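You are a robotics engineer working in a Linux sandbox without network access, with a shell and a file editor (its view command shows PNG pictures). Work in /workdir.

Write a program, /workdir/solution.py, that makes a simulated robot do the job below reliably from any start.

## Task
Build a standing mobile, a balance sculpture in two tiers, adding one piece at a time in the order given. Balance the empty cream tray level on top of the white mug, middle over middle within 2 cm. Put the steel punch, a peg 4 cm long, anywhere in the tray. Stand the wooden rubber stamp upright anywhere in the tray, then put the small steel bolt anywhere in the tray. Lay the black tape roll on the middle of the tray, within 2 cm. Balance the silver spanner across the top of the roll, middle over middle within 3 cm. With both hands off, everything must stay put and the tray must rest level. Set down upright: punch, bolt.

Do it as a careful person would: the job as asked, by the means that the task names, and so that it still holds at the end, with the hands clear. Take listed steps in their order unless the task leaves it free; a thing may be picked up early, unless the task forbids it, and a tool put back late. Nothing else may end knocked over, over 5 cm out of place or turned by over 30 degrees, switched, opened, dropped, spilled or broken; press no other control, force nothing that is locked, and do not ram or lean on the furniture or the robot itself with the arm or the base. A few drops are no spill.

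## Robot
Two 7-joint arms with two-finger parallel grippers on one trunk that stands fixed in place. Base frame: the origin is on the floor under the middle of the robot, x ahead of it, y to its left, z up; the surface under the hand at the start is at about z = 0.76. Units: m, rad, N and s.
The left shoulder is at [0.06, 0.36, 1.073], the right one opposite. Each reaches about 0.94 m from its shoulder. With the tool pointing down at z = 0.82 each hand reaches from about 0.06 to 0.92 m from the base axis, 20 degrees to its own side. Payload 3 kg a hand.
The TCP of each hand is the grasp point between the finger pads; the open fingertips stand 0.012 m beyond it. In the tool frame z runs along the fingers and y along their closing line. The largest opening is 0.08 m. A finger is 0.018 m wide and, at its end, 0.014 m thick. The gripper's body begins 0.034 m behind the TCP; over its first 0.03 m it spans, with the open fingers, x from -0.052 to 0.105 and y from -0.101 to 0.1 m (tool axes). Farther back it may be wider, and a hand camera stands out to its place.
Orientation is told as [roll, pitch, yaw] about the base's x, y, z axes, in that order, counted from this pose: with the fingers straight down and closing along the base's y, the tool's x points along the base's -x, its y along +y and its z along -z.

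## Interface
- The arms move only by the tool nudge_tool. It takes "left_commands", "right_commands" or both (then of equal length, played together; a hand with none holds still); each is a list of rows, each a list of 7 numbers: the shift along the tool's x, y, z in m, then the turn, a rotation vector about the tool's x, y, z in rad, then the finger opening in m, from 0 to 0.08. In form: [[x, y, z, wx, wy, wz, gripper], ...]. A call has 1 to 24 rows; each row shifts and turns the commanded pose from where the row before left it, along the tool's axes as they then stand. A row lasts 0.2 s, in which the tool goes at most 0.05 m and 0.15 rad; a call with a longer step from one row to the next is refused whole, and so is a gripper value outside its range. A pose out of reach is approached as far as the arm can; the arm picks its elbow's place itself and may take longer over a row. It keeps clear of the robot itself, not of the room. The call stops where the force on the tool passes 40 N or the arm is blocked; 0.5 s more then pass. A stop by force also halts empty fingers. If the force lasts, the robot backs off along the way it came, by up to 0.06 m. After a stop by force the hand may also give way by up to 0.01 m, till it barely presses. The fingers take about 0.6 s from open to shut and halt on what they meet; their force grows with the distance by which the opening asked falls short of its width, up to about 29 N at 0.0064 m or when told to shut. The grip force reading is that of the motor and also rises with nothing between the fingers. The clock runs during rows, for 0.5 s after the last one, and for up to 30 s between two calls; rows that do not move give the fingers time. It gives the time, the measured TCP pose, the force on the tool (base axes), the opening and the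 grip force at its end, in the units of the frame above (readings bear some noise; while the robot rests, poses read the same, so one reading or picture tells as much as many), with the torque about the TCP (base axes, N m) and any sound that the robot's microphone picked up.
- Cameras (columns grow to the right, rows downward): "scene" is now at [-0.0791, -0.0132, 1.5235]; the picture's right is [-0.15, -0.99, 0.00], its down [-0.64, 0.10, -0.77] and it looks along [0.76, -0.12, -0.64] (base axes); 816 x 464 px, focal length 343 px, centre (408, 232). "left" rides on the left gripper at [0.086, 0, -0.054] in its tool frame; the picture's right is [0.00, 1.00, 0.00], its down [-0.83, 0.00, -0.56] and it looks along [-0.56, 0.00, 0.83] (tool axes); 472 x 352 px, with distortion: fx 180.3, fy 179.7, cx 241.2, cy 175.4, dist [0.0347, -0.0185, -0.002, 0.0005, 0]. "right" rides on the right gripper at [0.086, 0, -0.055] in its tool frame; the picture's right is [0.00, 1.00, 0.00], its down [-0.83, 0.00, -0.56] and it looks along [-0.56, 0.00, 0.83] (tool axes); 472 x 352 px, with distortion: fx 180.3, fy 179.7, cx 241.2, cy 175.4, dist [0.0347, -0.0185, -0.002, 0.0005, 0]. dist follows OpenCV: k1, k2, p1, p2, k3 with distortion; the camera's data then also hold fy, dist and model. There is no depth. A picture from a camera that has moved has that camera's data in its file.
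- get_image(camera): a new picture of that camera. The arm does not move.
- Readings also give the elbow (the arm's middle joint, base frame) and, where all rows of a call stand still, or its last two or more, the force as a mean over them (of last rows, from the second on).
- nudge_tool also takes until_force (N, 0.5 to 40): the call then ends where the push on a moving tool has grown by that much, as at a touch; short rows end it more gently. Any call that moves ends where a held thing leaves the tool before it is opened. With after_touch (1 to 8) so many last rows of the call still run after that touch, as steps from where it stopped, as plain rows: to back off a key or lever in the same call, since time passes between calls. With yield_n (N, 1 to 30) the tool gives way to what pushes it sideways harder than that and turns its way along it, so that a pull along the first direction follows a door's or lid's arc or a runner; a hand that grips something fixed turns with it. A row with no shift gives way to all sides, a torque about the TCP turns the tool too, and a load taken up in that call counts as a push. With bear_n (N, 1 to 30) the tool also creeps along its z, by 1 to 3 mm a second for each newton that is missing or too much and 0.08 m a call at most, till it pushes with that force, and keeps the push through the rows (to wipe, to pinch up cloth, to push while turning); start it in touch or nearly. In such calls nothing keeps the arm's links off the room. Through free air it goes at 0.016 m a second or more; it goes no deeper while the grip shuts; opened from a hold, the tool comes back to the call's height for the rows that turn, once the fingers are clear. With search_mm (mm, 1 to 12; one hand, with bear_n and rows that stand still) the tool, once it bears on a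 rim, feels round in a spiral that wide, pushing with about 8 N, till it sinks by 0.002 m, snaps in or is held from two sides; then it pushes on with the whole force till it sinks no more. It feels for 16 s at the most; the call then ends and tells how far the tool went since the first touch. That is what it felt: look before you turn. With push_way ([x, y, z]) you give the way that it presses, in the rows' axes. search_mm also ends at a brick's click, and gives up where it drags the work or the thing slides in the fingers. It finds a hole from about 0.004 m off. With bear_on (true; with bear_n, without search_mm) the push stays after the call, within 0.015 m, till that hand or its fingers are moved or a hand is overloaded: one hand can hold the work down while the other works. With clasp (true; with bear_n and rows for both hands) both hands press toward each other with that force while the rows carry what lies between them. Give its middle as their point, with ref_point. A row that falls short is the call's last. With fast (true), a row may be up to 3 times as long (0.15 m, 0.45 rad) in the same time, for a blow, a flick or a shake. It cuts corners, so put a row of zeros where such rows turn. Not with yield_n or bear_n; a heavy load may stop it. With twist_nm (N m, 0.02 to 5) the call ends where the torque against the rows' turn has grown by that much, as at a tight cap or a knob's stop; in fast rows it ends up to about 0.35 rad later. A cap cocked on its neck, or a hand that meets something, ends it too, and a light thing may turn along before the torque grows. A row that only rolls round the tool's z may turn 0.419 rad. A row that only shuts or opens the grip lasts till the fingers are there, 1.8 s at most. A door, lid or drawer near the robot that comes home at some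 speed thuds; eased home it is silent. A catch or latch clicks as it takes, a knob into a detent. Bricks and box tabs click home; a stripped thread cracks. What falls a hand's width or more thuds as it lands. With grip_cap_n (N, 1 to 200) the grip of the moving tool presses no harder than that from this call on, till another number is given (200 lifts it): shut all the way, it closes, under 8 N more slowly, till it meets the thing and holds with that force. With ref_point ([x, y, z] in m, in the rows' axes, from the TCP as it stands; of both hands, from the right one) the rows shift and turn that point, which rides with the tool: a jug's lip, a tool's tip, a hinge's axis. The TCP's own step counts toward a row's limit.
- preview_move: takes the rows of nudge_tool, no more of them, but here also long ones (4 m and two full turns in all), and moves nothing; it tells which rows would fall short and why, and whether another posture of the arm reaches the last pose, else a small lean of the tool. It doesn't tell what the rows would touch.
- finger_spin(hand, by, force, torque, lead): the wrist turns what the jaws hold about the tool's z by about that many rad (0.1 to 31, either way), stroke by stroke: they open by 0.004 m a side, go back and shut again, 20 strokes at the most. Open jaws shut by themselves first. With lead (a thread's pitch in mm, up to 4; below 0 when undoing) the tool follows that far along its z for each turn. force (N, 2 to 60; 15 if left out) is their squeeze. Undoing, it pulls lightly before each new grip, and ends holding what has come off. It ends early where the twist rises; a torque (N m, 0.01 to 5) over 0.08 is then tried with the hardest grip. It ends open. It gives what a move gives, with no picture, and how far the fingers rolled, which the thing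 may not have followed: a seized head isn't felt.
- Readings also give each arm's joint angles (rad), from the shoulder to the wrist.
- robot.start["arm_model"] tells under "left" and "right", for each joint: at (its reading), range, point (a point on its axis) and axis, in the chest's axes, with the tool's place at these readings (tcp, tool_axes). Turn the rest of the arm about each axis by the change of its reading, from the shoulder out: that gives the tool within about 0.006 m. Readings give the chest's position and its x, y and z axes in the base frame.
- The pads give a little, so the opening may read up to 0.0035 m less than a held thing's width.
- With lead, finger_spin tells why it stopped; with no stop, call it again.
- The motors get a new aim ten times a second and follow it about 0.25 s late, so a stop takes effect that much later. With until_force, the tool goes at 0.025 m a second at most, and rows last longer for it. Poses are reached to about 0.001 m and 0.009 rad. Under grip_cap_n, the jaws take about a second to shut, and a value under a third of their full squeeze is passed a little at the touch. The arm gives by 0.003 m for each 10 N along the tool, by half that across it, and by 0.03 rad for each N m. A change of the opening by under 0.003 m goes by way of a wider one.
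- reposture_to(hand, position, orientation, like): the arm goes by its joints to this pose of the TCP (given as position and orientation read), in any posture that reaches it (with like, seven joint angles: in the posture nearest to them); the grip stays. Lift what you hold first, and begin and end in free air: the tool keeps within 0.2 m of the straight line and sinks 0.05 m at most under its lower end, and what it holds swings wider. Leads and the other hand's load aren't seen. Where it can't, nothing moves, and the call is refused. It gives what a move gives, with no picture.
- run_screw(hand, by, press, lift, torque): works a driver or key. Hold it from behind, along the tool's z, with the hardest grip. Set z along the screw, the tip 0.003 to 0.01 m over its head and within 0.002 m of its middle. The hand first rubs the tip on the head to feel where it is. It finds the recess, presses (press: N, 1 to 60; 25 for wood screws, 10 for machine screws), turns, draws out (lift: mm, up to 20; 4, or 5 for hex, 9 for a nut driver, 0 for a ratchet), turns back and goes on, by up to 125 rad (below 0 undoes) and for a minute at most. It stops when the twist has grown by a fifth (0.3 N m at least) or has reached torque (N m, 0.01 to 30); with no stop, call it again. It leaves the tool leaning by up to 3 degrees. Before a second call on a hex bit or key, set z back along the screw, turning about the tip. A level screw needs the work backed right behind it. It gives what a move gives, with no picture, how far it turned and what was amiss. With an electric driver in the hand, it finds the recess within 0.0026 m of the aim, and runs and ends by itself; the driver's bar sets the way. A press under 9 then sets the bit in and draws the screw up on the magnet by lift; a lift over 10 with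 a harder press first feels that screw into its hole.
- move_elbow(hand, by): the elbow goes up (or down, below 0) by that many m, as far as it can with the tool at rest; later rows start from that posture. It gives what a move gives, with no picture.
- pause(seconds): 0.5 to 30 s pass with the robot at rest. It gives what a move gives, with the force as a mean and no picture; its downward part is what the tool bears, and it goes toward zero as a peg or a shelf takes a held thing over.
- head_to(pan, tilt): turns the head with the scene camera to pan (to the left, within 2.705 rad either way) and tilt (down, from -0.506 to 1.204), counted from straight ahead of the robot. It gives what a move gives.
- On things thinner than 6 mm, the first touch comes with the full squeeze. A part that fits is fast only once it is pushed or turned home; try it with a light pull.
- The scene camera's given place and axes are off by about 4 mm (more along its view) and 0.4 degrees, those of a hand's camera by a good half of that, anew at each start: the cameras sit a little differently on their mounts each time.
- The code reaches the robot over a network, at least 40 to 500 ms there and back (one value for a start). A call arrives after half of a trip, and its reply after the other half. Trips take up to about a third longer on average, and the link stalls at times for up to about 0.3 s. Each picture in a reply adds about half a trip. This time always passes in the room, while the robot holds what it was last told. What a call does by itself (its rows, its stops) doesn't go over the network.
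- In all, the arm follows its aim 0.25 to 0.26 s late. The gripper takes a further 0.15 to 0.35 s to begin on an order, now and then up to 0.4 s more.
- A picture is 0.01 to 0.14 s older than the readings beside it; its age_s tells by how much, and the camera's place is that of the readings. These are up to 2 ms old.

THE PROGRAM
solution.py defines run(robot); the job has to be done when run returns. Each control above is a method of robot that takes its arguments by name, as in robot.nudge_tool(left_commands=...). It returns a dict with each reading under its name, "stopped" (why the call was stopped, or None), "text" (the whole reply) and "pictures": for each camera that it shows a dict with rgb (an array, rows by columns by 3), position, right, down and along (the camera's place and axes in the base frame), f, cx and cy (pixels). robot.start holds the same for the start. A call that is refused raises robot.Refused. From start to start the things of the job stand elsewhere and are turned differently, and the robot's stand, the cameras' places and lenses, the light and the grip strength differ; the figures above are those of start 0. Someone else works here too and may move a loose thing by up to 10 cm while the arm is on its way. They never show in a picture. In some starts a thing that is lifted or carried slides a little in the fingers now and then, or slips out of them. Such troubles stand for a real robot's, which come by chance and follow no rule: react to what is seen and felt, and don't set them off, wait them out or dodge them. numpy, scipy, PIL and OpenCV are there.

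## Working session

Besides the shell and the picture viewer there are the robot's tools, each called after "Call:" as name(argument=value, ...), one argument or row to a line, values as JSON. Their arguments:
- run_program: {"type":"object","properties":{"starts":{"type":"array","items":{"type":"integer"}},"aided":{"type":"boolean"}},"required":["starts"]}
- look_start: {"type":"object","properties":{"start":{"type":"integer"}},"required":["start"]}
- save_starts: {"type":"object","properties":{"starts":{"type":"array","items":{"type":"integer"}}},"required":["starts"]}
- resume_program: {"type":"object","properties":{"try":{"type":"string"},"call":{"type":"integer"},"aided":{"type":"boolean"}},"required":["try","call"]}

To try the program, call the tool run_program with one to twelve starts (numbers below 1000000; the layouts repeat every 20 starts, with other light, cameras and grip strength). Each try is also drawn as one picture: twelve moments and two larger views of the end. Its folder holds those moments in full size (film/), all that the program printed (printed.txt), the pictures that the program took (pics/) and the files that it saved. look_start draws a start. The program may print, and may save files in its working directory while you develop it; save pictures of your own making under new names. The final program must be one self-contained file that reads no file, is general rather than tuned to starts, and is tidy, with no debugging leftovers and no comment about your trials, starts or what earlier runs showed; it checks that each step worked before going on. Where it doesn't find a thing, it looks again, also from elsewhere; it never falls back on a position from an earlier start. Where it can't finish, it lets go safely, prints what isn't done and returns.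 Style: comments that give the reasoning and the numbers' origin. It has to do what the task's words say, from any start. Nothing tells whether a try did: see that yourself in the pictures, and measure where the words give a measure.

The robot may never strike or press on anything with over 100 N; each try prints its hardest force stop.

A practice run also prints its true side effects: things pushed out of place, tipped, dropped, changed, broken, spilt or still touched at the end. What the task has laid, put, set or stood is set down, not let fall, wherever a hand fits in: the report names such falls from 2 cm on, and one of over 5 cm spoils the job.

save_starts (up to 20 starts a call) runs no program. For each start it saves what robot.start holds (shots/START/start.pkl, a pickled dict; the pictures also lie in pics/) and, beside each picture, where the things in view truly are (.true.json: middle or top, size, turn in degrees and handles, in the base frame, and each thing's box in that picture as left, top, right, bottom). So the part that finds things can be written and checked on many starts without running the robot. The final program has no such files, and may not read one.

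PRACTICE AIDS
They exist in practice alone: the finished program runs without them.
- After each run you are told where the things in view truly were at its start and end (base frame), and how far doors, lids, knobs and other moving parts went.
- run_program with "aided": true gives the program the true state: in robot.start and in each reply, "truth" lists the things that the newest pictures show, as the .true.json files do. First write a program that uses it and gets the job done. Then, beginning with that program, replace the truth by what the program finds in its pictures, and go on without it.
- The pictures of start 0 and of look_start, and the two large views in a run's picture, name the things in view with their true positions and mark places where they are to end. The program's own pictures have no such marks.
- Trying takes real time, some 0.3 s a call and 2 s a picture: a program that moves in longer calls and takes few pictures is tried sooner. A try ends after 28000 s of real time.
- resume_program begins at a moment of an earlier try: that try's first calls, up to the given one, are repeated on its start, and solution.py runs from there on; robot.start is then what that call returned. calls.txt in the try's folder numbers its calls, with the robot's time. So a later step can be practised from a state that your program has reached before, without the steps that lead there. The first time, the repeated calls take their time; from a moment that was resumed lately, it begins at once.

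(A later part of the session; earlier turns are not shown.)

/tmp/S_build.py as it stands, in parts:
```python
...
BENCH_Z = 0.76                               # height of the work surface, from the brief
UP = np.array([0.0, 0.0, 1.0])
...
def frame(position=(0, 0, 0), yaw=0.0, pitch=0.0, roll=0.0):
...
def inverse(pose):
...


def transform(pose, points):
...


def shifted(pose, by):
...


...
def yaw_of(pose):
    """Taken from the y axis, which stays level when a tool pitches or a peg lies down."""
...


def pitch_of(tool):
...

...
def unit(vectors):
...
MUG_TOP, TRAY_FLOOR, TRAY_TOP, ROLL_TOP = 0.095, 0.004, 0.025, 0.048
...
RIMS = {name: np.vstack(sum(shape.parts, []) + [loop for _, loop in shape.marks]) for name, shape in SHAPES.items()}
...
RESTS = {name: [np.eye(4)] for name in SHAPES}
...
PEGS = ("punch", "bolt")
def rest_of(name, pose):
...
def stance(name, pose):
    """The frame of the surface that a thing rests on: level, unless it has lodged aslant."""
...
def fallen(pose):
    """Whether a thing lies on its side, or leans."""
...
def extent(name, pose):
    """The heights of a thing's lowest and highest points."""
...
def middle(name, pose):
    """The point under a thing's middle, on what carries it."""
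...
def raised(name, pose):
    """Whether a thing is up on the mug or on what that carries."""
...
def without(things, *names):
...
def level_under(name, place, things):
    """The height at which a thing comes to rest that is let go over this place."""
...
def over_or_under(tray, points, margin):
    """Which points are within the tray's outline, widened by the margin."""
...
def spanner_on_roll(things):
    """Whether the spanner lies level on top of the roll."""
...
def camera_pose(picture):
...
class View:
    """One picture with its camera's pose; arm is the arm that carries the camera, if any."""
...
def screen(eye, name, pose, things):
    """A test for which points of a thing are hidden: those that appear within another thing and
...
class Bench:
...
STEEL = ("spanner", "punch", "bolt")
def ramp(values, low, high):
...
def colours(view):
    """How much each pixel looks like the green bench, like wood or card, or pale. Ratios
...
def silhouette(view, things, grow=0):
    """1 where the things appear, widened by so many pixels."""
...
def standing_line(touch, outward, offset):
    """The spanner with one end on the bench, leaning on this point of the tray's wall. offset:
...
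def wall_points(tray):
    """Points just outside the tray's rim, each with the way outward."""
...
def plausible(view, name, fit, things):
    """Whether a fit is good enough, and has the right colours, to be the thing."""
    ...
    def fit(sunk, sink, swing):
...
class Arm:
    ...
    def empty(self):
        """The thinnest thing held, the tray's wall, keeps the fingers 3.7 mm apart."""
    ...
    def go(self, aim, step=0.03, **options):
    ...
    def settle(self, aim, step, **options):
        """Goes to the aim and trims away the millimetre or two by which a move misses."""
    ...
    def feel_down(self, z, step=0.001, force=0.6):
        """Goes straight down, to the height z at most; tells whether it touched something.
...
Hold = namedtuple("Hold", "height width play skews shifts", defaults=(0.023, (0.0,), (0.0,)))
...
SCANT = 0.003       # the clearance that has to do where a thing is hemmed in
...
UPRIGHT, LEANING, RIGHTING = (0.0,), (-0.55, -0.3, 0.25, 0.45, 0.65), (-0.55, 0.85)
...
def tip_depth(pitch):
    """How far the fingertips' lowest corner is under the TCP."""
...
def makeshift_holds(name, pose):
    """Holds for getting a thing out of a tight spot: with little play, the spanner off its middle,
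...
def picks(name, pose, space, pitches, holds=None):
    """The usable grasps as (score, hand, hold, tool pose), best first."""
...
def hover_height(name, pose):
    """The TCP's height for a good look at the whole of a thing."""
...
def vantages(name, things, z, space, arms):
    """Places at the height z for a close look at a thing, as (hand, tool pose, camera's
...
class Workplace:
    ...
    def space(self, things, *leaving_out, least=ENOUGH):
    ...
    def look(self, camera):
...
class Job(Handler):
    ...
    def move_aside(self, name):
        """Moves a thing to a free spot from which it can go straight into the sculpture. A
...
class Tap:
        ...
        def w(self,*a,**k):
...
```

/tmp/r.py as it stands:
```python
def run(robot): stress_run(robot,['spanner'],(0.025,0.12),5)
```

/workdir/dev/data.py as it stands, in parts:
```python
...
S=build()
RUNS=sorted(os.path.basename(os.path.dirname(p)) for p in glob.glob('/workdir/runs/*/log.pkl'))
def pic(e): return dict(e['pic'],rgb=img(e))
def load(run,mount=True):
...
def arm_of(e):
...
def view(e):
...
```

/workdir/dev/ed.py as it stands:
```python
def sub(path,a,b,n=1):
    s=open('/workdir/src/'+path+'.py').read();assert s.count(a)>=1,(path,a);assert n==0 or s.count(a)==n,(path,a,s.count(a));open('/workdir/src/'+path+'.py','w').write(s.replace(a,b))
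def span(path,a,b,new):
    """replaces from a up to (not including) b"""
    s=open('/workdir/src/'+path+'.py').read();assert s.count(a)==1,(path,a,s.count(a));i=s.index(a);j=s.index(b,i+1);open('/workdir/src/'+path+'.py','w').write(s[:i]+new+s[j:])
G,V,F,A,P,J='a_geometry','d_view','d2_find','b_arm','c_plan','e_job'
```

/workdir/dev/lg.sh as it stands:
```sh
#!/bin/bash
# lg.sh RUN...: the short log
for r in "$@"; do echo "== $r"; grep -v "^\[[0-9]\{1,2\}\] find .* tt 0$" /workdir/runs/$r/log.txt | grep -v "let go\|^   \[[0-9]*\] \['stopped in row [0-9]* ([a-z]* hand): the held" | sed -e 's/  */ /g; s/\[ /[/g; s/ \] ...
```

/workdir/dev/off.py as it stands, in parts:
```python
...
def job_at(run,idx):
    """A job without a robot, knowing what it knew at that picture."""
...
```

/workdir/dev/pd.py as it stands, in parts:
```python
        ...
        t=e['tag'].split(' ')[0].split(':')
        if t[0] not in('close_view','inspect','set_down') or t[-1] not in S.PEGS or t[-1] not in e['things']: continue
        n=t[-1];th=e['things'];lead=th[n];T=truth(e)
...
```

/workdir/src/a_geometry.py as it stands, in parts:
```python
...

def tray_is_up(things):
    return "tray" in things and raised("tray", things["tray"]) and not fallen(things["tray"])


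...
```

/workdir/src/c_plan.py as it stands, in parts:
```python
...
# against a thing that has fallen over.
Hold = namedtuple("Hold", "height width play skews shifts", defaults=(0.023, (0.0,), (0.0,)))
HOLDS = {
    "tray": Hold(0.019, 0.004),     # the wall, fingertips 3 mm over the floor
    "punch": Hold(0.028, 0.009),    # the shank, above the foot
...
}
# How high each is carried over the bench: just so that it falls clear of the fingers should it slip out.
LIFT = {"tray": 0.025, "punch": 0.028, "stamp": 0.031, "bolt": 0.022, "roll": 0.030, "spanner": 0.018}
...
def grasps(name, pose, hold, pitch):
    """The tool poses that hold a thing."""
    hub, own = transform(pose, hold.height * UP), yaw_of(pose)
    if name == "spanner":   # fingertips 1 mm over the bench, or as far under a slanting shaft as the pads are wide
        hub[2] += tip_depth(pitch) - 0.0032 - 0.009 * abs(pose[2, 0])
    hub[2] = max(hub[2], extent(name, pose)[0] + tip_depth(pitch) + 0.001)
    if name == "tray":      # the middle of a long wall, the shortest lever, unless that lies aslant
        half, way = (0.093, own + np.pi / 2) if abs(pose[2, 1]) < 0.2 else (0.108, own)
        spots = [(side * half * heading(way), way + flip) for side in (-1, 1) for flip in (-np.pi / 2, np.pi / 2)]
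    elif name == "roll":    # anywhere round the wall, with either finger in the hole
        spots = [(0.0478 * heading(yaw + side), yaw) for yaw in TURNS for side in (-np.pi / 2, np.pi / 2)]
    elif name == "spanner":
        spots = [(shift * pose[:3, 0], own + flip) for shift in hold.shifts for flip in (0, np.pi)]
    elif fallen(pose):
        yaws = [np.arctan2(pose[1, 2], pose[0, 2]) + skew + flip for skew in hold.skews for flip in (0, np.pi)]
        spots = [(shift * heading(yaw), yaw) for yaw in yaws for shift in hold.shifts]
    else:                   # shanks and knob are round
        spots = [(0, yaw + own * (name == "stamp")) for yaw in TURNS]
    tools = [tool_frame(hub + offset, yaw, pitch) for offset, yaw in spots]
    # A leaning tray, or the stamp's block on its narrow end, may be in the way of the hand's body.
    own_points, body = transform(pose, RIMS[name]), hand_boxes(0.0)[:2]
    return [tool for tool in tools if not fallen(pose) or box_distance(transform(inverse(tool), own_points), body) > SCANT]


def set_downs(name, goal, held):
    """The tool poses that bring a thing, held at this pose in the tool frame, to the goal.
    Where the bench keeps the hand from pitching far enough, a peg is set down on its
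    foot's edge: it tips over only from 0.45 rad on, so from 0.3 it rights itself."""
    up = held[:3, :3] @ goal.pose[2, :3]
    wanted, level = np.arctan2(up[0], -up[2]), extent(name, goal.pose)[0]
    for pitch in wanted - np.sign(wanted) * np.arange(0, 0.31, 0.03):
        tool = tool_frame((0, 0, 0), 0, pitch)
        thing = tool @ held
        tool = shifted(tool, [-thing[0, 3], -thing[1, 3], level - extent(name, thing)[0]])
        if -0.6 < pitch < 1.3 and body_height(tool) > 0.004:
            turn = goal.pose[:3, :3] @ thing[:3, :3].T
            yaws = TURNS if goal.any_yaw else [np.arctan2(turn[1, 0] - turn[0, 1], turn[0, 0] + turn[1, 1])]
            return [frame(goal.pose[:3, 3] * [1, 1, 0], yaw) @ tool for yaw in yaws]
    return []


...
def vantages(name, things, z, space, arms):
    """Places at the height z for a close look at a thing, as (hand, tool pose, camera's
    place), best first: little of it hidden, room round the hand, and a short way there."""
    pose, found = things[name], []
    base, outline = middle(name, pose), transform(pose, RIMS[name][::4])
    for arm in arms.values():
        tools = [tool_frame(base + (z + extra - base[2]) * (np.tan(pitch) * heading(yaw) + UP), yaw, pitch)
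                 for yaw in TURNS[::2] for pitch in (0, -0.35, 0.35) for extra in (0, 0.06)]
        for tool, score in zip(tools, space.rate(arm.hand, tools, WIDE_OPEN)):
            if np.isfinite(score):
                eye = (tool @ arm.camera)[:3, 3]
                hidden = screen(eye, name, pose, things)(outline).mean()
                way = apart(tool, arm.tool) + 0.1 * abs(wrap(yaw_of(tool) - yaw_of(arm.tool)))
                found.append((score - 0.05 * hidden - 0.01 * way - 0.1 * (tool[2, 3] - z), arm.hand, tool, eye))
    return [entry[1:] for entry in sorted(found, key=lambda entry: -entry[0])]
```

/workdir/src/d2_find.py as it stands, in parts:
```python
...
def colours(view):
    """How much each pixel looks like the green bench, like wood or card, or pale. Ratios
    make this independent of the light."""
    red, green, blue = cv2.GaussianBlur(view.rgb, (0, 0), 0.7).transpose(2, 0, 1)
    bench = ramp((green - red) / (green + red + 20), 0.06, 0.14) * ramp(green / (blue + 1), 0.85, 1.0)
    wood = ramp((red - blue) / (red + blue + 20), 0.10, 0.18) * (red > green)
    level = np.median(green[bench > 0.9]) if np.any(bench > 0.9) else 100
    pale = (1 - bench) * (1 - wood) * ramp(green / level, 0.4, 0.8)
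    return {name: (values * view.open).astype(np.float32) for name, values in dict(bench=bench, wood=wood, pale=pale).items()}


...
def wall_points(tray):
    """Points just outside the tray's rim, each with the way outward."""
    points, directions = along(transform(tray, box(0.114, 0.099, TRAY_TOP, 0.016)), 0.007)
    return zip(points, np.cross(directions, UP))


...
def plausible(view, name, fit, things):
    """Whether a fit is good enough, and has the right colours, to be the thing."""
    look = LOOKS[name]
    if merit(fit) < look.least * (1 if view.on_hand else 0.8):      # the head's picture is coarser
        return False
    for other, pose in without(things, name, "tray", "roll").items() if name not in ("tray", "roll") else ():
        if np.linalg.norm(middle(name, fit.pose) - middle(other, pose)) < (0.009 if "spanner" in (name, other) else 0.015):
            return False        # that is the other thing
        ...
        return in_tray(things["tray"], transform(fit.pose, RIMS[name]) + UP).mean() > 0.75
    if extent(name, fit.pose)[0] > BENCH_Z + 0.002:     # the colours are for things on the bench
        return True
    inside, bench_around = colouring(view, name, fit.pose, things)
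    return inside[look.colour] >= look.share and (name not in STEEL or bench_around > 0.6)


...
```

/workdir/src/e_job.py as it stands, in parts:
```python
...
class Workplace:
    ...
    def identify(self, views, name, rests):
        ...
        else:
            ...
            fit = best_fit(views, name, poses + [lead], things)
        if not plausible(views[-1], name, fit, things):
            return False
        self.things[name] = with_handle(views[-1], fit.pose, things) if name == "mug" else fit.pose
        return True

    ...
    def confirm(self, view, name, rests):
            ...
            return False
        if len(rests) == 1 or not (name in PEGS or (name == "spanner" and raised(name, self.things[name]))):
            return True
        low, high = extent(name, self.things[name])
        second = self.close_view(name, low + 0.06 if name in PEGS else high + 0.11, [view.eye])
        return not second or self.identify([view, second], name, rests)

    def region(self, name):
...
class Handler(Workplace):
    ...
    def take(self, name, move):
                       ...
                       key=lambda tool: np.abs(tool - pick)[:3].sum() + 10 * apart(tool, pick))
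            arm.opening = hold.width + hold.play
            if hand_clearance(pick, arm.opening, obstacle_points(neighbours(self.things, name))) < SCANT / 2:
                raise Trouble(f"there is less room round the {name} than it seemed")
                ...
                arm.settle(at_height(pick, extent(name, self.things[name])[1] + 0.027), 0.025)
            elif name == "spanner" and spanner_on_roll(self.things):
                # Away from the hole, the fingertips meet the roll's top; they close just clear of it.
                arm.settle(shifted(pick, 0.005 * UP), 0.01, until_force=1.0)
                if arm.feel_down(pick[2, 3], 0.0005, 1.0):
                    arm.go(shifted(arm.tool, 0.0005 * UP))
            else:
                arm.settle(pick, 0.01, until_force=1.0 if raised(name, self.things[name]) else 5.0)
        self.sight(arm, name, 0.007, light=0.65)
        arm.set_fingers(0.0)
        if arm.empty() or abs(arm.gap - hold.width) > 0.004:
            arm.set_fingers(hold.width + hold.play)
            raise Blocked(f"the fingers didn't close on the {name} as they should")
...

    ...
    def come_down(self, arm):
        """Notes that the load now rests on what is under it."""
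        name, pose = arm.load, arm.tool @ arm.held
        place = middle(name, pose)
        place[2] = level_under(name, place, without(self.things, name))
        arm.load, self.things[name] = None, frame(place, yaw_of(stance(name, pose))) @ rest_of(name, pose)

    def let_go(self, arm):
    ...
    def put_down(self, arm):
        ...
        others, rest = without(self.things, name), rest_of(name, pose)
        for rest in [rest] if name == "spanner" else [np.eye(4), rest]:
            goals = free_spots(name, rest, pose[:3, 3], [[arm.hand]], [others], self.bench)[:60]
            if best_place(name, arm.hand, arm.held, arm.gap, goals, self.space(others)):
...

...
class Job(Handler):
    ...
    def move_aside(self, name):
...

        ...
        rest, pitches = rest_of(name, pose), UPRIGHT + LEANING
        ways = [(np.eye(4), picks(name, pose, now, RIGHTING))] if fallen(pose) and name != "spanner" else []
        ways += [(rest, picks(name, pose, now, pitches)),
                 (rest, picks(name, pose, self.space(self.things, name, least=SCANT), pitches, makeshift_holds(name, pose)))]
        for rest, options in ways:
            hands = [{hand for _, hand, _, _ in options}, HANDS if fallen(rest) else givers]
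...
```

```bash
cd /workdir; W=130 dev/lg.sh 021_start117 021_start110 021_start112 | grep -v "^\[[0-9]\{1,2\}\] find" | sed 's/set_down/sd/' | grep -v "] sd .*[0-9] $"
```

```text
== 021_start117
[29] take stamp right 0.026 pick [0.49 -0.009 0.815] yaw 1 -> [0.78 -0.22 0.815] yaw 30
[57] take roll left 0.031 pick [0.765 0.15 0.794] yaw -30 -> [0.744 0.301 0.794] yaw -30
[81] take spanner left 0.024 pick [0.408 0.061 0.773] yaw -90 -> [0.54 0.44 0.773] yaw -45
[103] take tray right 0.034 pick [0.524 -0.456 0.779] yaw 0 -> [0.607 -0.116 0.874] yaw -0
[127] take punch left 0.024 pick [0.535 0.262 0.788] yaw -0 -> [0.683 -0.023 0.887] yaw -0
[155] take stamp right 0.034 pick [0.778 -0.221 0.815] yaw 29 -> [0.521 -0.024 0.914] yaw 0
[185] take bolt left 0.023 pick [0.475 0.194 0.781] yaw -90 -> [0.663 -0.079 0.88] yaw -90
! the bolt has slid in the fingers.
 [197] pic 59 hand at [0.475 0.194 0.802]
[197] put_down bolt
[207] take bolt left 0.023 pick [0.477 0.202 0.781] yaw -90 -> [0.663 -0.079 0.88] yaw -90
[231] take roll left 0.030 pick [0.745 0.302 0.794] yaw -30 -> [0.627 0.018 0.893] yaw -30
[257] take spanner left 0.015 pick [0.539 0.44 0.773] yaw -45 -> [0.604 -0.021 0.917] yaw -90
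! the left hand was stopped in row 4 (left hand): the force on the tool changed by as much as was asked; the commanded pose now li
 [266] pic 77 hand at [0.539 0.44 0.773]
[269] find spanner pics 78-78 
[269] take spanner left 0.007 pick [0.539 0.442 0.773] yaw -45 -> [0.604 -0.021 0.917] yaw -90
LEFT [] cpu 118
== 021_start110
[27] take punch left 0.022 pick [0.606 -0.097 0.788] yaw -30 pitch -0.30 -> [0.54 -0.01 0.788] yaw -30 pitch -0.30
[56] take spanner right 0.001 pick [0.703 0.034 0.775] yaw 90 pitch -0.30 -> [0.6 0.08 0.775] yaw 90 pitch -0.30
 [72] ['heard: thud', 'stopped in row 12 (right hand): the held thing left the tool; the comm']
! the spanner slipped out of the hand.
 [72] pic 25 hand at [0.614 0.075 0.81]
[92] take tray right 0.028 pick [0.627 -0.472 0.779] yaw 0 -> [0.639 -0.208 0.874] yaw -45
[122] take punch left 0.023 pick [0.538 -0.01 0.788] yaw -30 -> [0.647 -0.085 0.887] yaw -45
[150] take stamp left 0.028 pick [0.675 0.203 0.815] yaw -43 -> [0.54 0.23 0.815] yaw -45
[173] take stamp right 0.031 pick [0.54 0.229 0.815] yaw 106 -> [0.762 -0.199 0.914] yaw -45
[199] take bolt right 0.022 pick [0.513 0.089 0.781] yaw 180 -> [0.622 -0.139 0.88] yaw 45
[227] take roll left 0.010 pick [0.766 0.117 0.794] yaw 60 -> [0.691 -0.095 0.893] yaw 15
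[253] take spanner left 0.032 pick [0.658 0.087 0.773] yaw -92 -> [0.6 0.11 0.773] yaw -135
[276] take spanner right 0.015 pick [0.601 0.11 0.773] yaw 46 -> [0.704 -0.14 0.917] yaw 45
[308] find punch pics 86-87 
LEFT [] cpu 141
== 021_start112
[28] take stamp left 0.032 pick [0.626 0.023 0.815] yaw -88 -> [0.66 0.11 0.815] yaw -45
[51] take bolt right 0.029 pick [0.502 0.04 0.781] yaw 60 -> [0.54 0.2 0.781] yaw 60
[80] take tray right 0.034 pick [0.667 -0.446 0.779] yaw 0 -> [0.49 -0.185 0.874] yaw -30
[111] take punch left 0.024 pick [0.661 0.241 0.788] yaw -45 -> [0.468 -0.064 0.887] yaw -30
! the punch slipped out of the hand.
 [126] pic 39 hand at [0.599 0.092 0.865]
[129] find stamp pics 40-40 
[138] find punch pics 41-43 
[144] find bolt pics 44-45 
[144] take punch left 0.013 pick [0.628 0.146 0.788] yaw -75 pitch -0.55 -> [0.75 0.29 0.788] yaw -60 pitch -0.55
[168] take punch left 0.024 pick [0.749 0.292 0.788] yaw -30 -> [0.468 -0.064 0.887] yaw -30
[193] take stamp left 0.034 pick [0.659 0.109 0.815] yaw -76 -> [0.608 -0.145 0.914] yaw -30
[215] take bolt right 0.021 pick [0.541 0.2 0.781] yaw 165 -> [0.513 -0.026 0.88] yaw 60
[244] take roll left 0.024 pick [0.822 0.173 0.794] yaw 75 -> [0.496 -0.128 0.893] yaw 120
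[273] take spanner left 0.014 pick [0.633 0.403 0.773] yaw -90 -> [0.537 -0.105 0.917] yaw -120
LEFT [] cpu 117
```

```bash
cd /workdir/dev; export OMP_NUM_THREADS=1; cat > t2.py <<'E'
from data import *
res=[]
for run in [r for r in RUNS if r>='012']:
    L=load(run,False)
    for cam in ('left','right'):
        for e in [e for e in L if e['cam']==cam and 'close_view:mug' in e['tag']][:1]:
            a=arm_of(e);p=pic(e);v=S.View(p,S.camera_pose(p),a);m=S.silhouette(v,{'mug':e['things']['mug']})>0
            r,g,b=v.rgb.transpose(2,0,1);x=((b-r)/(b+r+20))[m&(v.colours['pale']>0.5)];res.append((np.percentile(x,90),np.percentile(x,10),run))
res.sort();print(len(res),res[:2],res[-3:])
L=load('021_start111')
for i in (59,60,62,73):
    v=view(L[i]);r,g,b=v.rgb.transpose(2,0,1);m=(S.silhouette(v,{'bolt':L[i]['things']['bolt']},6)>0)&(v.colours['pale']>0.3);print(i,np.percentile(((b-r)/(b+r+20))[m],[5,25,50]))
E
python t2.py
```

```text
44 [(np.float32(-0.051643193), np.float32(-0.083333336), '019_start103'), (np.float32(-0.044183478), np.float32(-0.0921889), '015_start41')] [(np.float32(0.040229887), np.float32(0.015267176), '021_start116'), (np.float32(0.042016808), np.float32(0.016528925), '015_start51'), (np.float32(0.04659498), np.float32(0.018404908), '014_start51')]
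59 [0.2292683  0.27559054 0.28961748]
60 [0.25190839 0.2857143  0.29824561]
62 [0.24259087 0.27479397 0.28260869]
73 [0.2357935  0.27619049 0.28947368]
```

```bash
cd /workdir/dev; export OMP_NUM_THREADS=1; python - <<'E'
from ed import *
sub(F,'''    wood = ramp((red - blue) / (red + blue + 20), 0.10, 0.18) * (red > green)
''','''    warmth = (red - blue) / (red + blue + 20)       # white is within 0.1 of 0 in any light
    wood = ramp(warmth, 0.10, 0.18) * (red > green)
''')
sub(F,'''pale = (1 - bench) * (1 - wood) * ramp(green / level, 0.4, 0.8)''','''pale = (1 - bench) * (1 - wood) * ramp(warmth, -0.20, -0.14) * ramp(green / level, 0.4, 0.8)''')
sub(F,'''    return inside[look.colour] >= look.share and (name not in STEEL or bench_around > 0.6)
''','''    # Steel has bench all round it, unless it is at the bench's edge; it then has to fit a third better.
    alone = bench_around > (0.35 if fit.score > 1.35 * look.least else 0.6)
    return inside[look.colour] >= look.share and (alone or name not in STEEL)
''')
sub(J,'''        if not plausible(views[-1], name, fit, things):
            return False
''','''        # From close by the bolt scores 0.45 or so, while a shadow or a stray corner can reach 0.3.
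        if not plausible(views[-1], name, fit, things) or fit.score < 0.33:
            return False
''')
sub(J,'''            arm.opening = hold.width + hold.play
            if hand_clearance''','''            arm.opening, gently = hold.width + hold.play, 1.0 if raised(name, self.things[name]) else 4.0
            if hand_clearance''')
sub(J,'''            elif name == "spanner" and spanner_on_roll(self.things):
                # Away from the hole, the fingertips meet the roll's top; they close just clear of it.
                arm.settle(shifted(pick, 0.005 * UP), 0.01, until_force=1.0)
                if arm.feel_down(pick[2, 3], 0.0005, 1.0):
                    arm.go(shifted(arm.tool, 0.0005 * UP))
            else:
                arm.settle(pick, 0.01, until_force=1.0 if raised(name, self.things[name]) else 5.0)
''','''            elif name == "spanner":     # so flat that the fingertips may meet what it lies on
                arm.settle(shifted(pick, 0.005 * UP), 0.01, until_force=gently)
                if arm.feel_down(pick[2, 3], 0.0005, gently):
                    arm.go(shifted(arm.tool, 0.0005 * UP))
            else:
                arm.settle(pick, 0.01, until_force=gently)
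''')
E
python t1.py | cut -c1-175; python pd2.py | grep -v "True$" | cut -c1-90
```

```text
15 olt find [0.447 0.073 0.76 ] tilt 0 score 0.43 seen 1.00 {'bench': 0.09, 'wood': 0.01, 'pale': 0.75} 0.63 True
45 olt find [0.448 0.072 0.76 ] tilt 0 score 0.48 seen 1.00 {'bench': 0.32, 'wood': 0.01, 'pale': 0.58} 0.55 True
46 olt find [0.448 0.073 0.76 ] tilt 0 score 0.46 seen 1.00 {'bench': 0.1, 'wood': 0.02, 'pale': 0.63} 0.68 True
47  confirm [0.447 0.073 0.76 ] tilt 0 score 0.47 seen 1.00 {'bench': 0.28, 'wood': 0.02, 'pale': 0.58} 0.54 True
48 olt find [0.888 0.31  0.76 ] tilt 96 score 0.23 seen 1.00 {'bench': 0.09, 'wood': 0.0, 'pale': 0.91} 0.38 False
55 olt find [ 0.593 -0.046  0.859] tilt 0 score 0.28 seen 1.00 {'bench': 0.0, 'wood': 0.0, 'pale': 0.0} 0.0 True
56  confirm [ 0.586 -0.044  0.859] tilt 96 score 0.21 seen 1.00 {'bench': 0.0, 'wood': 0.0, 'pale': 0.0} 0.0 False
59 olt find [ 0.549 -0.863  0.76 ] tilt 96 score 0.35 seen 1.00 {'bench': 0.11, 'wood': 0.0, 'pale': 0.0} 0.86 False
60  confirm [ 0.551 -0.864  0.76 ] tilt 96 score 0.30 seen 1.00 {'bench': 0.04, 'wood': 0.0, 'pale': 0.0} 0.8 False
61 olt take [ 0.539 -0.872  0.76 ] tilt 96 score 0.29 seen 1.00 {'bench': 0.36, 'wood': 0.0, 'pale': 0.0} 0.91 False
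62 olt take [ 0.547 -0.876  0.76 ] tilt 96 score 0.29 seen 1.00 {'bench': 0.02, 'wood': 0.0, 'pale': 0.0} 0.73 False
63 olt find [ 0.541 -0.872  0.76 ] tilt 96 score 0.29 seen 1.00 {'bench': 0.3, 'wood': 0.0, 'pale': 0.0} 0.9 False
64  confirm [ 0.536 -0.887  0.76 ] tilt 180 score 0.29 seen 1.00 {'bench': 0.85, 'wood': 0.0, 'pale': 0.0} 0.85 False
65 olt find [ 0.546 -0.865  0.76 ] tilt 96 score 0.36 seen 1.00 {'bench': 0.12, 'wood': 0.0, 'pale': 0.0} 0.86 False
66  confirm [ 0.559 -0.86   0.76 ] tilt 96 score 0.34 seen 1.00 {'bench': 0.06, 'wood': 0.0, 'pale': 0.0} 0.76 False
73 olt find [ 0.581 -0.851  0.76 ] tilt 96 score 0.35 seen 1.00 {'bench': 0.13, 'wood': 0.0, 'pale': 0.0} 0.84 False
74  confirm [ 0.583 -0.855  0.76 ] tilt 96 score 0.30 seen 1.00 {'bench': 0.0, 'wood': 0.0, 'pale': 0.0} 0.79 False
76 olt find [ 0.579 -0.852  0.76 ] tilt 96 score 0.29 seen 1.00 {'bench': 0.14, 'wood': 0.0, 'pale': 0.0} 0.88 False
77  confirm [ 0.584 -0.836  0.76 ] tilt 96 score 0.26 seen 1.00 {'bench': 1.0, 'wood': 0.0, 'pale': 0.0} 0.93 False
79 olt find [ 0.549 -0.865  0.76 ] tilt 96 score 0.35 seen 1.00 {'bench': 0.11, 'wood': 0.0, 'pale': 0.0} 0.83 False
80  confirm [ 0.545 -0.877  0.76 ] tilt 96 score 0.27 seen 1.00 {'bench': 0.12, 'wood': 0.0, 'pale': 0.0} 0.7 False
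82 olt find [ 0.596 -0.86   0.76 ] tilt 96 score 0.34 seen 1.00 {'bench': 0.11, 'wood': 0.0, 'pale': 0.0} 0.82 False
83  confirm [ 0.579 -0.853  0.76 ] tilt 96 score 0.31 seen 1.00 {'bench': 0.06, 'wood': 0.0, 'pale': 0.0} 0.82 False
90 olt find [ 0.579 -0.853  0.76 ] tilt 96 score 0.27 seen 1.00 {'bench': 0.13, 'wood': 0.0, 'pale': 0.0} 0.88 False
91  confirm [ 0.584 -0.836  0.76 ] tilt 96 score 0.24 seen 1.00 {'bench': 1.0, 'wood': 0.0, 'pale': 0.0} 0.94 False
punch bench true 46 median 0.64 false 1
  T 0.14 1.0 1.0 0.0 1.0 101 021_start111 42 False
  T 0.38 1.0 1.0 0.76 0.23 101 012_start3 47 False
punch tray true 36 median 0.56 false 0
bolt bench true 88 median 0.47 false 55
  F 0.35 1.0 0.52 0.82 0.18 0 021_start111 53 False
  F 0.35 1.0 0.86 0.0 0.11 96 021_start111 59 False
  F 0.33 1.0 0.53 0.9 0.1 179 014_start51 154 False
  F 0.32 1.0 0.45 0.81 0.19 0 014_start51 152 False
  F 0.32 1.0 0.07 0.89 0.11 0 014_start51 155 False
bolt tray true 52 median 0.45 false 4
  F 0.3 1.0 0.22 0.0 0.0 96 014_start51 17 False
  F 0.21 1.0 0.0 0.0 0.0 96 021_start111 56 False
  F 0.13 1.0 0.0 0.0 0.0 96 021_start111 57 False
```

```bash
cd /workdir/dev; export OMP_NUM_THREADS=1; python - <<'E'
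from ed import *
sub(G,'''def tray_is_up(things):''','''def propped(name, pose):
    """Whether it is the spanner, with one end on the bench and the other against the tray."""
    return name == "spanner" and abs(pose[2, 0]) > 0.5 and not raised(name, pose)


def tray_is_up(things):''')
sub(F,'''    if extent(name, fit.pose)[0] > BENCH_Z + 0.002:     # the colours are for things on the bench
        return True
''','''    if extent(name, fit.pose)[0] > BENCH_Z + 0.002 or propped(name, fit.pose):
        return True         # the colours are for things that have the bench behind them
''')
sub(F,'''    return zip(points, np.cross(directions, UP))
''','''    return list(zip(points, np.cross(directions, UP)))
''')
sub(P,'''Hold = namedtuple("Hold", "height width play skews shifts", defaults=(0.023, (0.0,), (0.0,)))
''','''Hold = namedtuple("Hold", "height width play skews shifts", defaults=(0.023, (0.0,), (0.0,)))
END_HOLD = Hold(0.0042, 0.025, 0.03)    # a propped spanner's upper end: its ring is 21 mm wide, its jaws 29
''')
sub(P,'''    if name == "spanner":   # fingertips 1 mm over the bench, or as far under a slanting shaft as the pads are wide
''','''    if propped(name, pose):
        hub += 0.072 * np.sign(pose[2, 0]) * pose[:3, 0]
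    elif name == "spanner":   # fingertips 1 mm over the bench, or as far under a slanting shaft as the pads are wide
''')
sub(P,'''        tool = shifted(tool, [-thing[0, 3], -thing[1, 3], level - extent(name, thing)[0]])
''','''        tool = shifted(tool, [-thing[0, 3], -thing[1, 3], max(level - extent(name, thing)[0], BENCH_Z + tip_depth(pitch))])
''')
sub(P,'''                hidden = screen(eye, name, pose, things)(outline).mean()
''','''                hidden = screen(eye, name, pose, things)(outline).mean()
                if propped(name, pose):     # seen along its length, it is a mere mirror of the bench
                    hidden += 1 - abs(unit(eye - pose[:3, 3]) @ pose[:3, 2])
''')
sub(J,'''        if len(rests) == 1 or not (name in PEGS or (name == "spanner" and raised(name, self.things[name]))):
            return True
        low, high = extent(name, self.things[name])
''','''        low, high = extent(name, self.things[name])
        if len(rests) == 1 or not (name in PEGS or (name == "spanner" and high > BENCH_Z + MUG_TOP / 2)):
            return True
''')
sub(J,'''        if arm.empty() or abs(arm.gap - hold.width) > 0.004:
''','''        if arm.empty() or (abs(arm.gap - hold.width) > 0.004 and hold is not END_HOLD):
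''')
sub(J,'''            arm.opening, gently = hold.width + hold.play, 1.0 if raised(name, self.things[name]) else 4.0
''','''            arm.opening, gently = hold.width + hold.play, 1.0 if pick[2, 3] > BENCH_Z + MUG_TOP else 4.0
''')
sub(J,'''        """Notes that the load now rests on what is under it."""
        name, pose = arm.load, arm.tool @ arm.held
        place = middle(name, pose)
        place[2] = level_under(name, place, without(self.things, name))
        arm.load, self.things[name] = None, frame(place, yaw_of(stance(name, pose))) @ rest_of(name, pose)
''','''        """Notes that the load now rests on what is under it. A spanner that falls on the tray's
        wall most likely stands against it, and the hand has to keep above that."""
        name, pose = arm.load, arm.tool @ arm.held
        place = middle(name, pose)
        place[2] = level_under(name, place, without(self.things, name))
        arm.load, self.things[name] = None, frame(place, yaw_of(stance(name, pose))) @ rest_of(name, pose)
        if name == "spanner" and raised(name, pose) and tray_is_up(self.things) and not spanner_on_roll(self.things):
            tray = self.things["tray"]
            if over_or_under(tray, transform(pose, RIMS[name]), 0.0).any():
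                touch, outward = min(wall_points(tray), key=lambda wall: np.linalg.norm((wall[0] - place)[:2]))
                self.things[name] = standing_line(touch, outward, (0.04, 0.0))
''')
sub(J,'''        for rest in [rest] if name == "spanner" else [np.eye(4), rest]:
''','''        for rest in RESTS[name][:2] if name == "spanner" else [np.eye(4), rest]:
''')
sub(J,'''        ways = [(np.eye(4), picks(name, pose, now, RIGHTING))] if fallen(pose) and name != "spanner" else []
        ways += [(rest, picks(name, pose, now, pitches)),
                 (rest, picks(name, pose, self.space(self.things, name, least=SCANT), pitches, makeshift_holds(name, pose)))]
''','''        tight = self.space(self.things, name, least=SCANT)
        if propped(name, pose):
            ways = [(rest, picks(name, pose, tight, pitches, [END_HOLD])) for rest in (rest, *RESTS[name][:2])]
        else:
            ways = [(np.eye(4), picks(name, pose, now, RIGHTING))] if fallen(pose) and name != "spanner" else []
            ways += [(rest, picks(name, pose, now, pitches)), (rest, picks(name, pose, tight, pitches, makeshift_holds(name, pose)))]
''')
sub(J,'''for rest in (rest, *RESTS[name][:2])]''','''for rest in RESTS[name][:2]]''')
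E
cat > t3.py <<'E'
from off import *
import time
for a in sys.argv[1:]:
    run,idx=a.split(':');idx=int(idx);job=job_at(run,idx);L=job.L;th=job.things
    k=max(i for i,e in enumerate(L[:idx]) if e['tag'].startswith('noted'));t=[t for t in L[k]['truth'] if t['name']=='spanner'][0];c=np.array(t['centre'])
    print(a,t['centre'],t['yaw'],t['tilt'],t.get('foot_top_z'),'local',S.transform(S.inverse(th['tray']),c))
    touch,out=min(S.wall_points(th['tray']),key=lambda w:np.linalg.norm((w[0]-c)[:2]))
    for off in (0.005,0.04,0.08):
        th['spanner']=p=S.standing_line(touch,out,(off,0));t0=time.time()
        h,tool,eye=S.vantages('spanner',th,S.hover_height('spanner',p),job.space(th),job.arms)[0]
        print(' view',h,'pitch %.2f'%S.pitch_of(tool),'eye out %.3f along %.3f z %.3f'%((eye-touch)@out,(eye-touch)@np.cross(S.UP,out),eye[2]),end=' ')
        try: job.move_aside('spanner')
        except S.Impasse as e: print(e)
        print('   %.0f s'%(time.time()-t0))
E
timeout 550 python t3.py 018_start45:61 018_start40:137 018_start46:161 018_start47:121
```

```text
018_start45:61 [0.596, 0.127, 0.843] 85.0 70 [0.759, 0.926] local [ 0.017 -0.111 -0.012]
 view left pitch -0.35 eye out 0.189 along -0.049 z 1.040 transfer spanner left 0.019 [0.592 0.114 0.919] 75.0 0.65 -> [0.671 0.261 0.811] 180.0 -0.58
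   7 s
 view left pitch -0.35 eye out 0.197 along -0.048 z 1.032 transfer spanner left 0.014 [0.59  0.106 0.911] 75.0 0.45 -> [0.672 0.261 0.797] -180.0 -0.58
   6 s
 view left pitch 0.00 eye out 0.115 along -0.021 z 1.045 the spanner can't be moved from where it is
   2 s
018_start40:137 [0.717, 0.078, 0.844] -129.0 75 [0.758, 0.93] local [-0.013 -0.111 -0.011]
 view left pitch -0.35 eye out 0.198 along -0.001 z 1.042 transfer spanner left 0.02 [0.707 0.068 0.919] 60.0 0.65 -> [0.73  0.249 0.811] -45.0 -0.58
   7 s
 view left pitch -0.35 eye out 0.206 along -0.001 z 1.034 transfer spanner left 0.014 [0.703 0.06  0.911] 60.0 0.45 -> [0.729 0.25  0.797] -45.0 -0.58
   8 s
 view left pitch 0.00 eye out 0.120 along -0.001 z 1.048 the spanner can't be moved from where it is
   1 s
018_start46:161 [0.611, 0.029, 0.846] 83.0 90 [0.758, 0.934] local [ 0.002  0.107 -0.009]
 view left pitch -0.35 eye out 0.187 along -0.046 z 1.040 transfer spanner left 0.02 [0.607 0.021 0.919] 75.0 0.65 -> [0.64  0.219 0.811] -45.0 -0.58
   7 s
 view left pitch -0.35 eye out 0.196 along -0.045 z 1.032 transfer spanner right 0.015 [0.604 0.012 0.911] 75.0 0.45 -> [0.528 0.169 0.797] -0.0 -0.58
   7 s
 view left pitch 0.00 eye out 0.114 along -0.019 z 1.044 the spanner can't be moved from where it is
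   2 s
018_start47:121 [0.681, -0.327, 0.832] 74.0 54 [0.758, 0.906] local [ 0.013 -0.133 -0.023]
 view right pitch -0.35 eye out 0.192 along 0.001 z 1.040 transfer spanner right 0.021 [ 0.679 -0.291  0.919] -90.0 0.65 -> [ 0.649 -0.431  0.811] -0.0 -0.58
   5 s
 view right pitch -0.35 eye out 0.201 along 0.001 z 1.031 transfer spanner right 0.014 [ 0.679 -0.283  0.911] -90.0 0.45 -> [ 0.648 -0.431  0.797] -0.0 -0.58
   4 s
 view right pitch 0.00 eye out 0.116 along 0.001 z 1.043 the spanner can't be moved from where it is
   1 s
```

```bash
cd /workdir/dev; export OMP_NUM_THREADS=1; python - <<'E'
from ed import *
sub(P,'''END_HOLD = Hold(0.0042, 0.025, 0.03)    # a propped spanner's upper end: its ring is 21 mm wide, its jaws 29
''','')
sub(P,'''# How high each is carried over''','''# For a propped spanner's upper end, the deepest first. Its ring is 21 mm wide, its jaws 29.
END_HOLDS = [Hold(0.0042, 0.025, 0.03, shifts=(shift,)) for shift in (0.072, 0.079, 0.085)]
# How high each is carried over''')
sub(P,'''    if propped(name, pose):
        hub += 0.072 * np.sign(pose[2, 0]) * pose[:3, 0]
    elif name == "spanner":   # fingertips 1 mm over the bench, or as far under a slanting shaft as the pads are wide
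''','''    if name == "spanner" and not propped(name, pose):
        # Fingertips 1 mm over the bench, or as far under a slanting shaft as the pads are wide.
''')
sub(P,'''        spots = [(shift * pose[:3, 0], own + flip) for shift in hold.shifts for flip in (0, np.pi)]
''','''        uphill = np.copysign(1, pose[2, 0]) * pose[:3, 0]
        spots = [(shift * uphill, own + flip) for shift in hold.shifts for flip in (0, np.pi)]
''')
sub(P,'''np.arange(0, 0.31, 0.03):''','''np.arange(0, 0.1 if name == "spanner" else 0.31, 0.03):''')
sub(J,'hold is not END_HOLD)','hold not in END_HOLDS)')
sub(J,'''            ways = [(rest, picks(name, pose, tight, pitches, [END_HOLD])) for rest in RESTS[name][:2]]
''','''            ways = [(rest, picks(name, pose, tight, pitches + (0.85, 1.05), [hold])) for hold in END_HOLDS for rest in RESTS[name][:2]]
''')
E
sed -i 's/(0.005,0.04,0.08)/(0.005,0.04,0.06,0.08,0.095)/' t3.py; timeout 550 python t3.py 018_start45:61 018_start47:121
```

```text
018_start45:61 [0.596, 0.127, 0.843] 85.0 70 [0.759, 0.926] local [ 0.017 -0.111 -0.012]
 view left pitch -0.35 eye out 0.189 along -0.049 z 1.040 transfer spanner left 0.018 [0.592 0.114 0.919] 75.0 0.85 -> [0.673 0.261 0.778] 180.0 -0.59
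   4 s
 view left pitch -0.35 eye out 0.197 along -0.048 z 1.032 transfer spanner left 0.011 [0.59  0.106 0.911] -105.0 -0.55 -> [0.673 0.261 0.775] 0.0 0.69
   3 s
 view left pitch -0.35 eye out 0.203 along -0.047 z 1.023 transfer spanner left 0.003 [0.589 0.105 0.902] 75.0 0.45 -> [0.673 0.261 0.778] -180.0 -0.56
   2 s
 view left pitch 0.00 eye out 0.115 along -0.021 z 1.045 transfer spanner left 0.001 [0.589 0.104 0.898] -105.0 -0.3 -> [0.68  0.261 0.775] -0.0 0.68
   3 s
 view left pitch -0.35 eye out 0.217 along -0.045 z 1.004 transfer spanner left -0.005 [0.589 0.105 0.894] 75.0 0.85 -> [0.574 0.259 0.772] -0.0 -0.04
   3 s
018_start47:121 [0.681, -0.327, 0.832] 74.0 54 [0.758, 0.906] local [ 0.013 -0.133 -0.023]
 view right pitch -0.35 eye out 0.192 along 0.001 z 1.040 transfer spanner right 0.016 [ 0.679 -0.291  0.919] -90.0 1.05 -> [ 0.703 -0.429  0.775] 180.0 -0.48
   3 s
 view right pitch -0.35 eye out 0.201 along 0.001 z 1.031 transfer spanner right 0.011 [ 0.679 -0.283  0.911] -90.0 0.65 -> [ 0.647 -0.431  0.775] -0.0 -0.53
   3 s
 view right pitch -0.35 eye out 0.207 along 0.001 z 1.022 transfer spanner right 0.003 [ 0.679 -0.282  0.902] -90.0 0.45 -> [ 0.703 -0.429  0.778] -180.0 -0.56
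   3 s
 view right pitch 0.00 eye out 0.116 along 0.001 z 1.043 transfer spanner right -0.001 [ 0.679 -0.281  0.898] -90.0 0.45 -> [ 0.64  -0.431  0.775] 0.0 -0.53
   2 s
 view right pitch -0.35 eye out 0.220 along 0.001 z 1.004 transfer spanner right -0.004 [ 0.679 -0.281  0.894] -90.0 0.85 -> [ 0.604 -0.431  0.772] -0.0 -0.04
   2 s
```

```bash
cd /workdir; echo "def run(robot): stress_run(robot,['spanner'],(0.06,0.17),3)" > /tmp/r.py; ./build.sh src/x_aided.py src/y_inject.py /tmp/r.py
```

```text
(no output)
```

Call:
run_program(
  starts=[40,45,46,47],
  aided=true,
)

```text
start 40: the program ran to its end; ended at 5323 s after 1709 calls; force stops 0; side effects: spanner tipped; picture: runs/022_start40/film.png
truly, at the start (base frame, m): sample tray middle [0.605, -0.278, 0.772], turned 90.0 degrees; mug middle [0.655, 0.006, 0.807], turned 63.0 degrees; spare punch middle [0.61, 0.329, 0.78], turned 40.0 degrees; sample tray top [0.605, -0.278, 0.764], turned 90.0 degrees; rubber stamp middle [0.635, 0.277, 0.795], turned 139.0 degrees; cover bolt middle [0.553, -0.096, 0.773], turned 37.0 degrees; duct tape middle [0.833, 0.154, 0.784], turned -178.0 degrees; spanner middle [0.503, 0.381, 0.764], turned 90.0 degrees; mouse shell middle [0.909, 0.308, 0.782], turned 62.0 degrees
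truly, at the end (base frame, m): sample tray middle [0.648, -0.012, 0.867], turned -150.0 degrees; mug middle [0.655, 0.006, 0.807], turned 62.0 degrees; spare punch middle [0.607, 0.058, 0.879], turned 40.0 degrees; sample tray top [0.648, -0.012, 0.859], turned -150.0 degrees; rubber stamp middle [0.689, -0.085, 0.894], turned -149.0 degrees; cover bolt middle [0.667, 0.067, 0.872], turned -20.0 degrees; duct tape middle [0.646, -0.014, 0.883], turned -16.0 degrees; spanner middle [0.646, -0.014, 0.909], turned 30.0 degrees
truly, parts that move: tally counter key slides from 0 (shut) to 7 (open) mm: -0 at the start, -0 to -0 on the way, -0 at the end; tally counter zeroing knob turns from 0 (shut) to 36000 (open) degrees: 0 at the start, 0 to 0 on the way, 0 at the end; press lever turns from 0 (shut) to 110 (open) degrees: -0 at the start, -0 to -0 on the way, -0 at the end
Stuck: the bolt can't be found.
Stuck: the spanner can't be moved from where it is.
LEFT [] cpu 2263 troubles 19

start 45: the program ran to its end; ended at 2298 s after 812 calls; force stops 0; side effects: none; picture: runs/022_start45/film.png
truly, at the start (base frame, m): sample tray middle [0.601, -0.386, 0.772], turned 90.0 degrees; mug middle [0.597, 0.026, 0.807], turned 35.0 degrees; spare punch middle [0.462, 0.237, 0.78], turned -173.0 degrees; sample tray top [0.601, -0.386, 0.764], turned 90.0 degrees; rubber stamp middle [0.595, 0.257, 0.795], turned 165.0 degrees; cover bolt middle [0.482, 0.288, 0.773], turned -93.0 degrees; duct tape middle [0.713, 0.167, 0.784], turned -1.0 degrees; spanner middle [0.547, 0.382, 0.764], turned 90.0 degrees
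truly, at the end (base frame, m): sample tray middle [0.583, 0.016, 0.867], turned -45.0 degrees; spare punch middle [0.639, 0.074, 0.879], turned -128.0 degrees; sample tray top [0.583, 0.016, 0.859], turned -45.0 degrees; rubber stamp middle [0.526, -0.042, 0.894], turned 136.0 degrees; cover bolt middle [0.664, 0.02, 0.872], turned -138.0 degrees; duct tape middle [0.583, 0.018, 0.883], turned 120.0 degrees; spanner middle [0.583, 0.015, 0.909], turned 136.0 degrees; sponge middle [0.58, -0.9, 0.776]; degreaser spray trigger middle [0.585, -1.06, 0.94], turned to -0.0 degrees (shut 0.0, open 20.0)
truly, parts that move: tally counter key slides from 0 (shut) to 7 (open) mm: -0 at the start, -0 to -0 on the way, -0 at the end; tally counter zeroing knob turns from 0 (shut) to 36000 (open) degrees: 0 at the start, 0 to 0 on the way, 0 at the end; press ram slides from 0 (shut) to 31 (open) mm: 0 at the start, 0 to 0 on the way, 0 at the end; degreaser spray trigger turns from 0 (shut) to 20 (open) degrees: -0 at the start, -0 to -0 on the way, -0 at the end
Stuck: the spanner can't be moved from where it is.
LEFT [] cpu 1124 troubles 8

start 46: the program ran to its end; ended at 2246 s after 906 calls; force stops 0; side effects: spanner tipped; picture: runs/022_start46/film.png
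truly, at the start (base frame, m): sample tray middle [0.644, -0.313, 0.772], turned 90.0 degrees; mug middle [0.564, -0.078, 0.807], turned -155.0 degrees; spare punch middle [0.46, 0.247, 0.78], turned 27.0 degrees; sample tray top [0.644, -0.313, 0.764], turned 90.0 degrees; rubber stamp middle [0.519, 0.065, 0.795], turned 82.0 degrees; cover bolt middle [0.457, -0.048, 0.773], turned -59.0 degrees; duct tape middle [0.725, 0.171, 0.784], turned 93.0 degrees; spanner middle [0.56, 0.352, 0.764], turned 90.0 degrees
truly, at the end (base frame, m): sample tray middle [0.58, -0.069, 0.867], turned 0.0 degrees; mug middle [0.564, -0.078, 0.807], turned -155.0 degrees; spare punch middle [0.583, 0.011, 0.879], turned -109.0 degrees; rubber stamp middle [0.579, -0.15, 0.894], turned 0.0 degrees; cover bolt middle [0.636, -0.01, 0.872], turned 79.0 degrees; duct tape middle [0.578, -0.07, 0.883], turned 75.0 degrees; spanner middle [0.577, -0.068, 0.909], turned -1.0 degrees; degreaser spray trigger middle [0.586, -1.01, 0.94], turned to -0.0 degrees (shut 0.0, open 20.0); sponge middle [0.58, -0.85, 0.776]; degreaser spray middle [0.58, -0.98, 0.872], turned 100.0 degrees
truly, parts that move: tally counter zeroing knob turns from 0 (shut) to 36000 (open) degrees: 0 at the start, 0 to 0 on the way, 0 at the end; tally counter key slides from 0 (shut) to 7 (open) mm: -0 at the start, -0 to -0 on the way, -0 at the end; degreaser spray trigger turns from 0 (shut) to 20 (open) degrees: -0 at the start, -0 to -0 on the way, -0 at the end
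Stuck: the spanner can't be moved from where it is.
LEFT [] cpu 855 troubles 9

start 47: the program ran to its end; ended at 3694 s after 763 calls; force stops 0; side effects: spray tipped; spanner tipped; punch tipped; spray was pushed out of place; picture: runs/022_start47/film.png
truly, at the start (base frame, m): sample tray middle [0.529, -0.411, 0.772], turned 90.0 degrees; mug middle [0.66, -0.178, 0.807], turned 121.0 degrees; spare punch middle [0.607, 0.171, 0.78], turned 98.0 degrees; sample tray top [0.529, -0.411, 0.764], turned 90.0 degrees; rubber stamp middle [0.672, 0.256, 0.795], turned -38.0 degrees; cover bolt middle [0.576, -0.023, 0.773], turned 147.0 degrees; duct tape middle [0.887, 0.23, 0.786], turned 89.0 degrees; spanner middle [0.511, 0.421, 0.764], turned 90.0 degrees; mouse shell middle [0.84, -0.311, 0.774], turned -17.0 degrees; mouse shell middle [0.909, 0.408, 0.782], turned 62.0 degrees
truly, at the end (base frame, m): sample tray middle [0.601, 0.349, 0.772], turned 0.0 degrees; mug middle [0.66, -0.179, 0.807], turned 121.0 degrees; spare punch middle [0.531, 0.253, 0.773], turned 0.0 degrees; sample tray top [0.601, 0.349, 0.764], turned 0.0 degrees; rubber stamp middle [0.749, -0.431, 0.795], turned -75.0 degrees; cover bolt middle [0.54, 0.02, 0.773], turned -123.0 degrees; duct tape middle [0.719, 0.079, 0.784], turned 75.0 degrees; spanner middle [0.575, -0.05, 0.764], turned 20.0 degrees; sponge middle [0.58, -0.85, 0.776]
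truly, parts that move: tally counter key slides from 0 (shut) to 7 (open) mm: -0 at the start, -0 to -0 on the way, -0 at the end; tally counter zeroing knob turns from 0 (shut) to 36000 (open) degrees: 0 at the start, 0 to 0 on the way, 0 at the end; degreaser spray trigger turns from 0 (shut) to 20 (open) degrees: -0 at the start, -0 to -0 on the way, -0 at the end
Stuck: the spanner can't be moved from where it is.
Stuck: the punch can't be found.
LEFT ['tray', 'punch', 'stamp', 'bolt', 'roll', 'spanner'] cpu 3024 troubles 14
```

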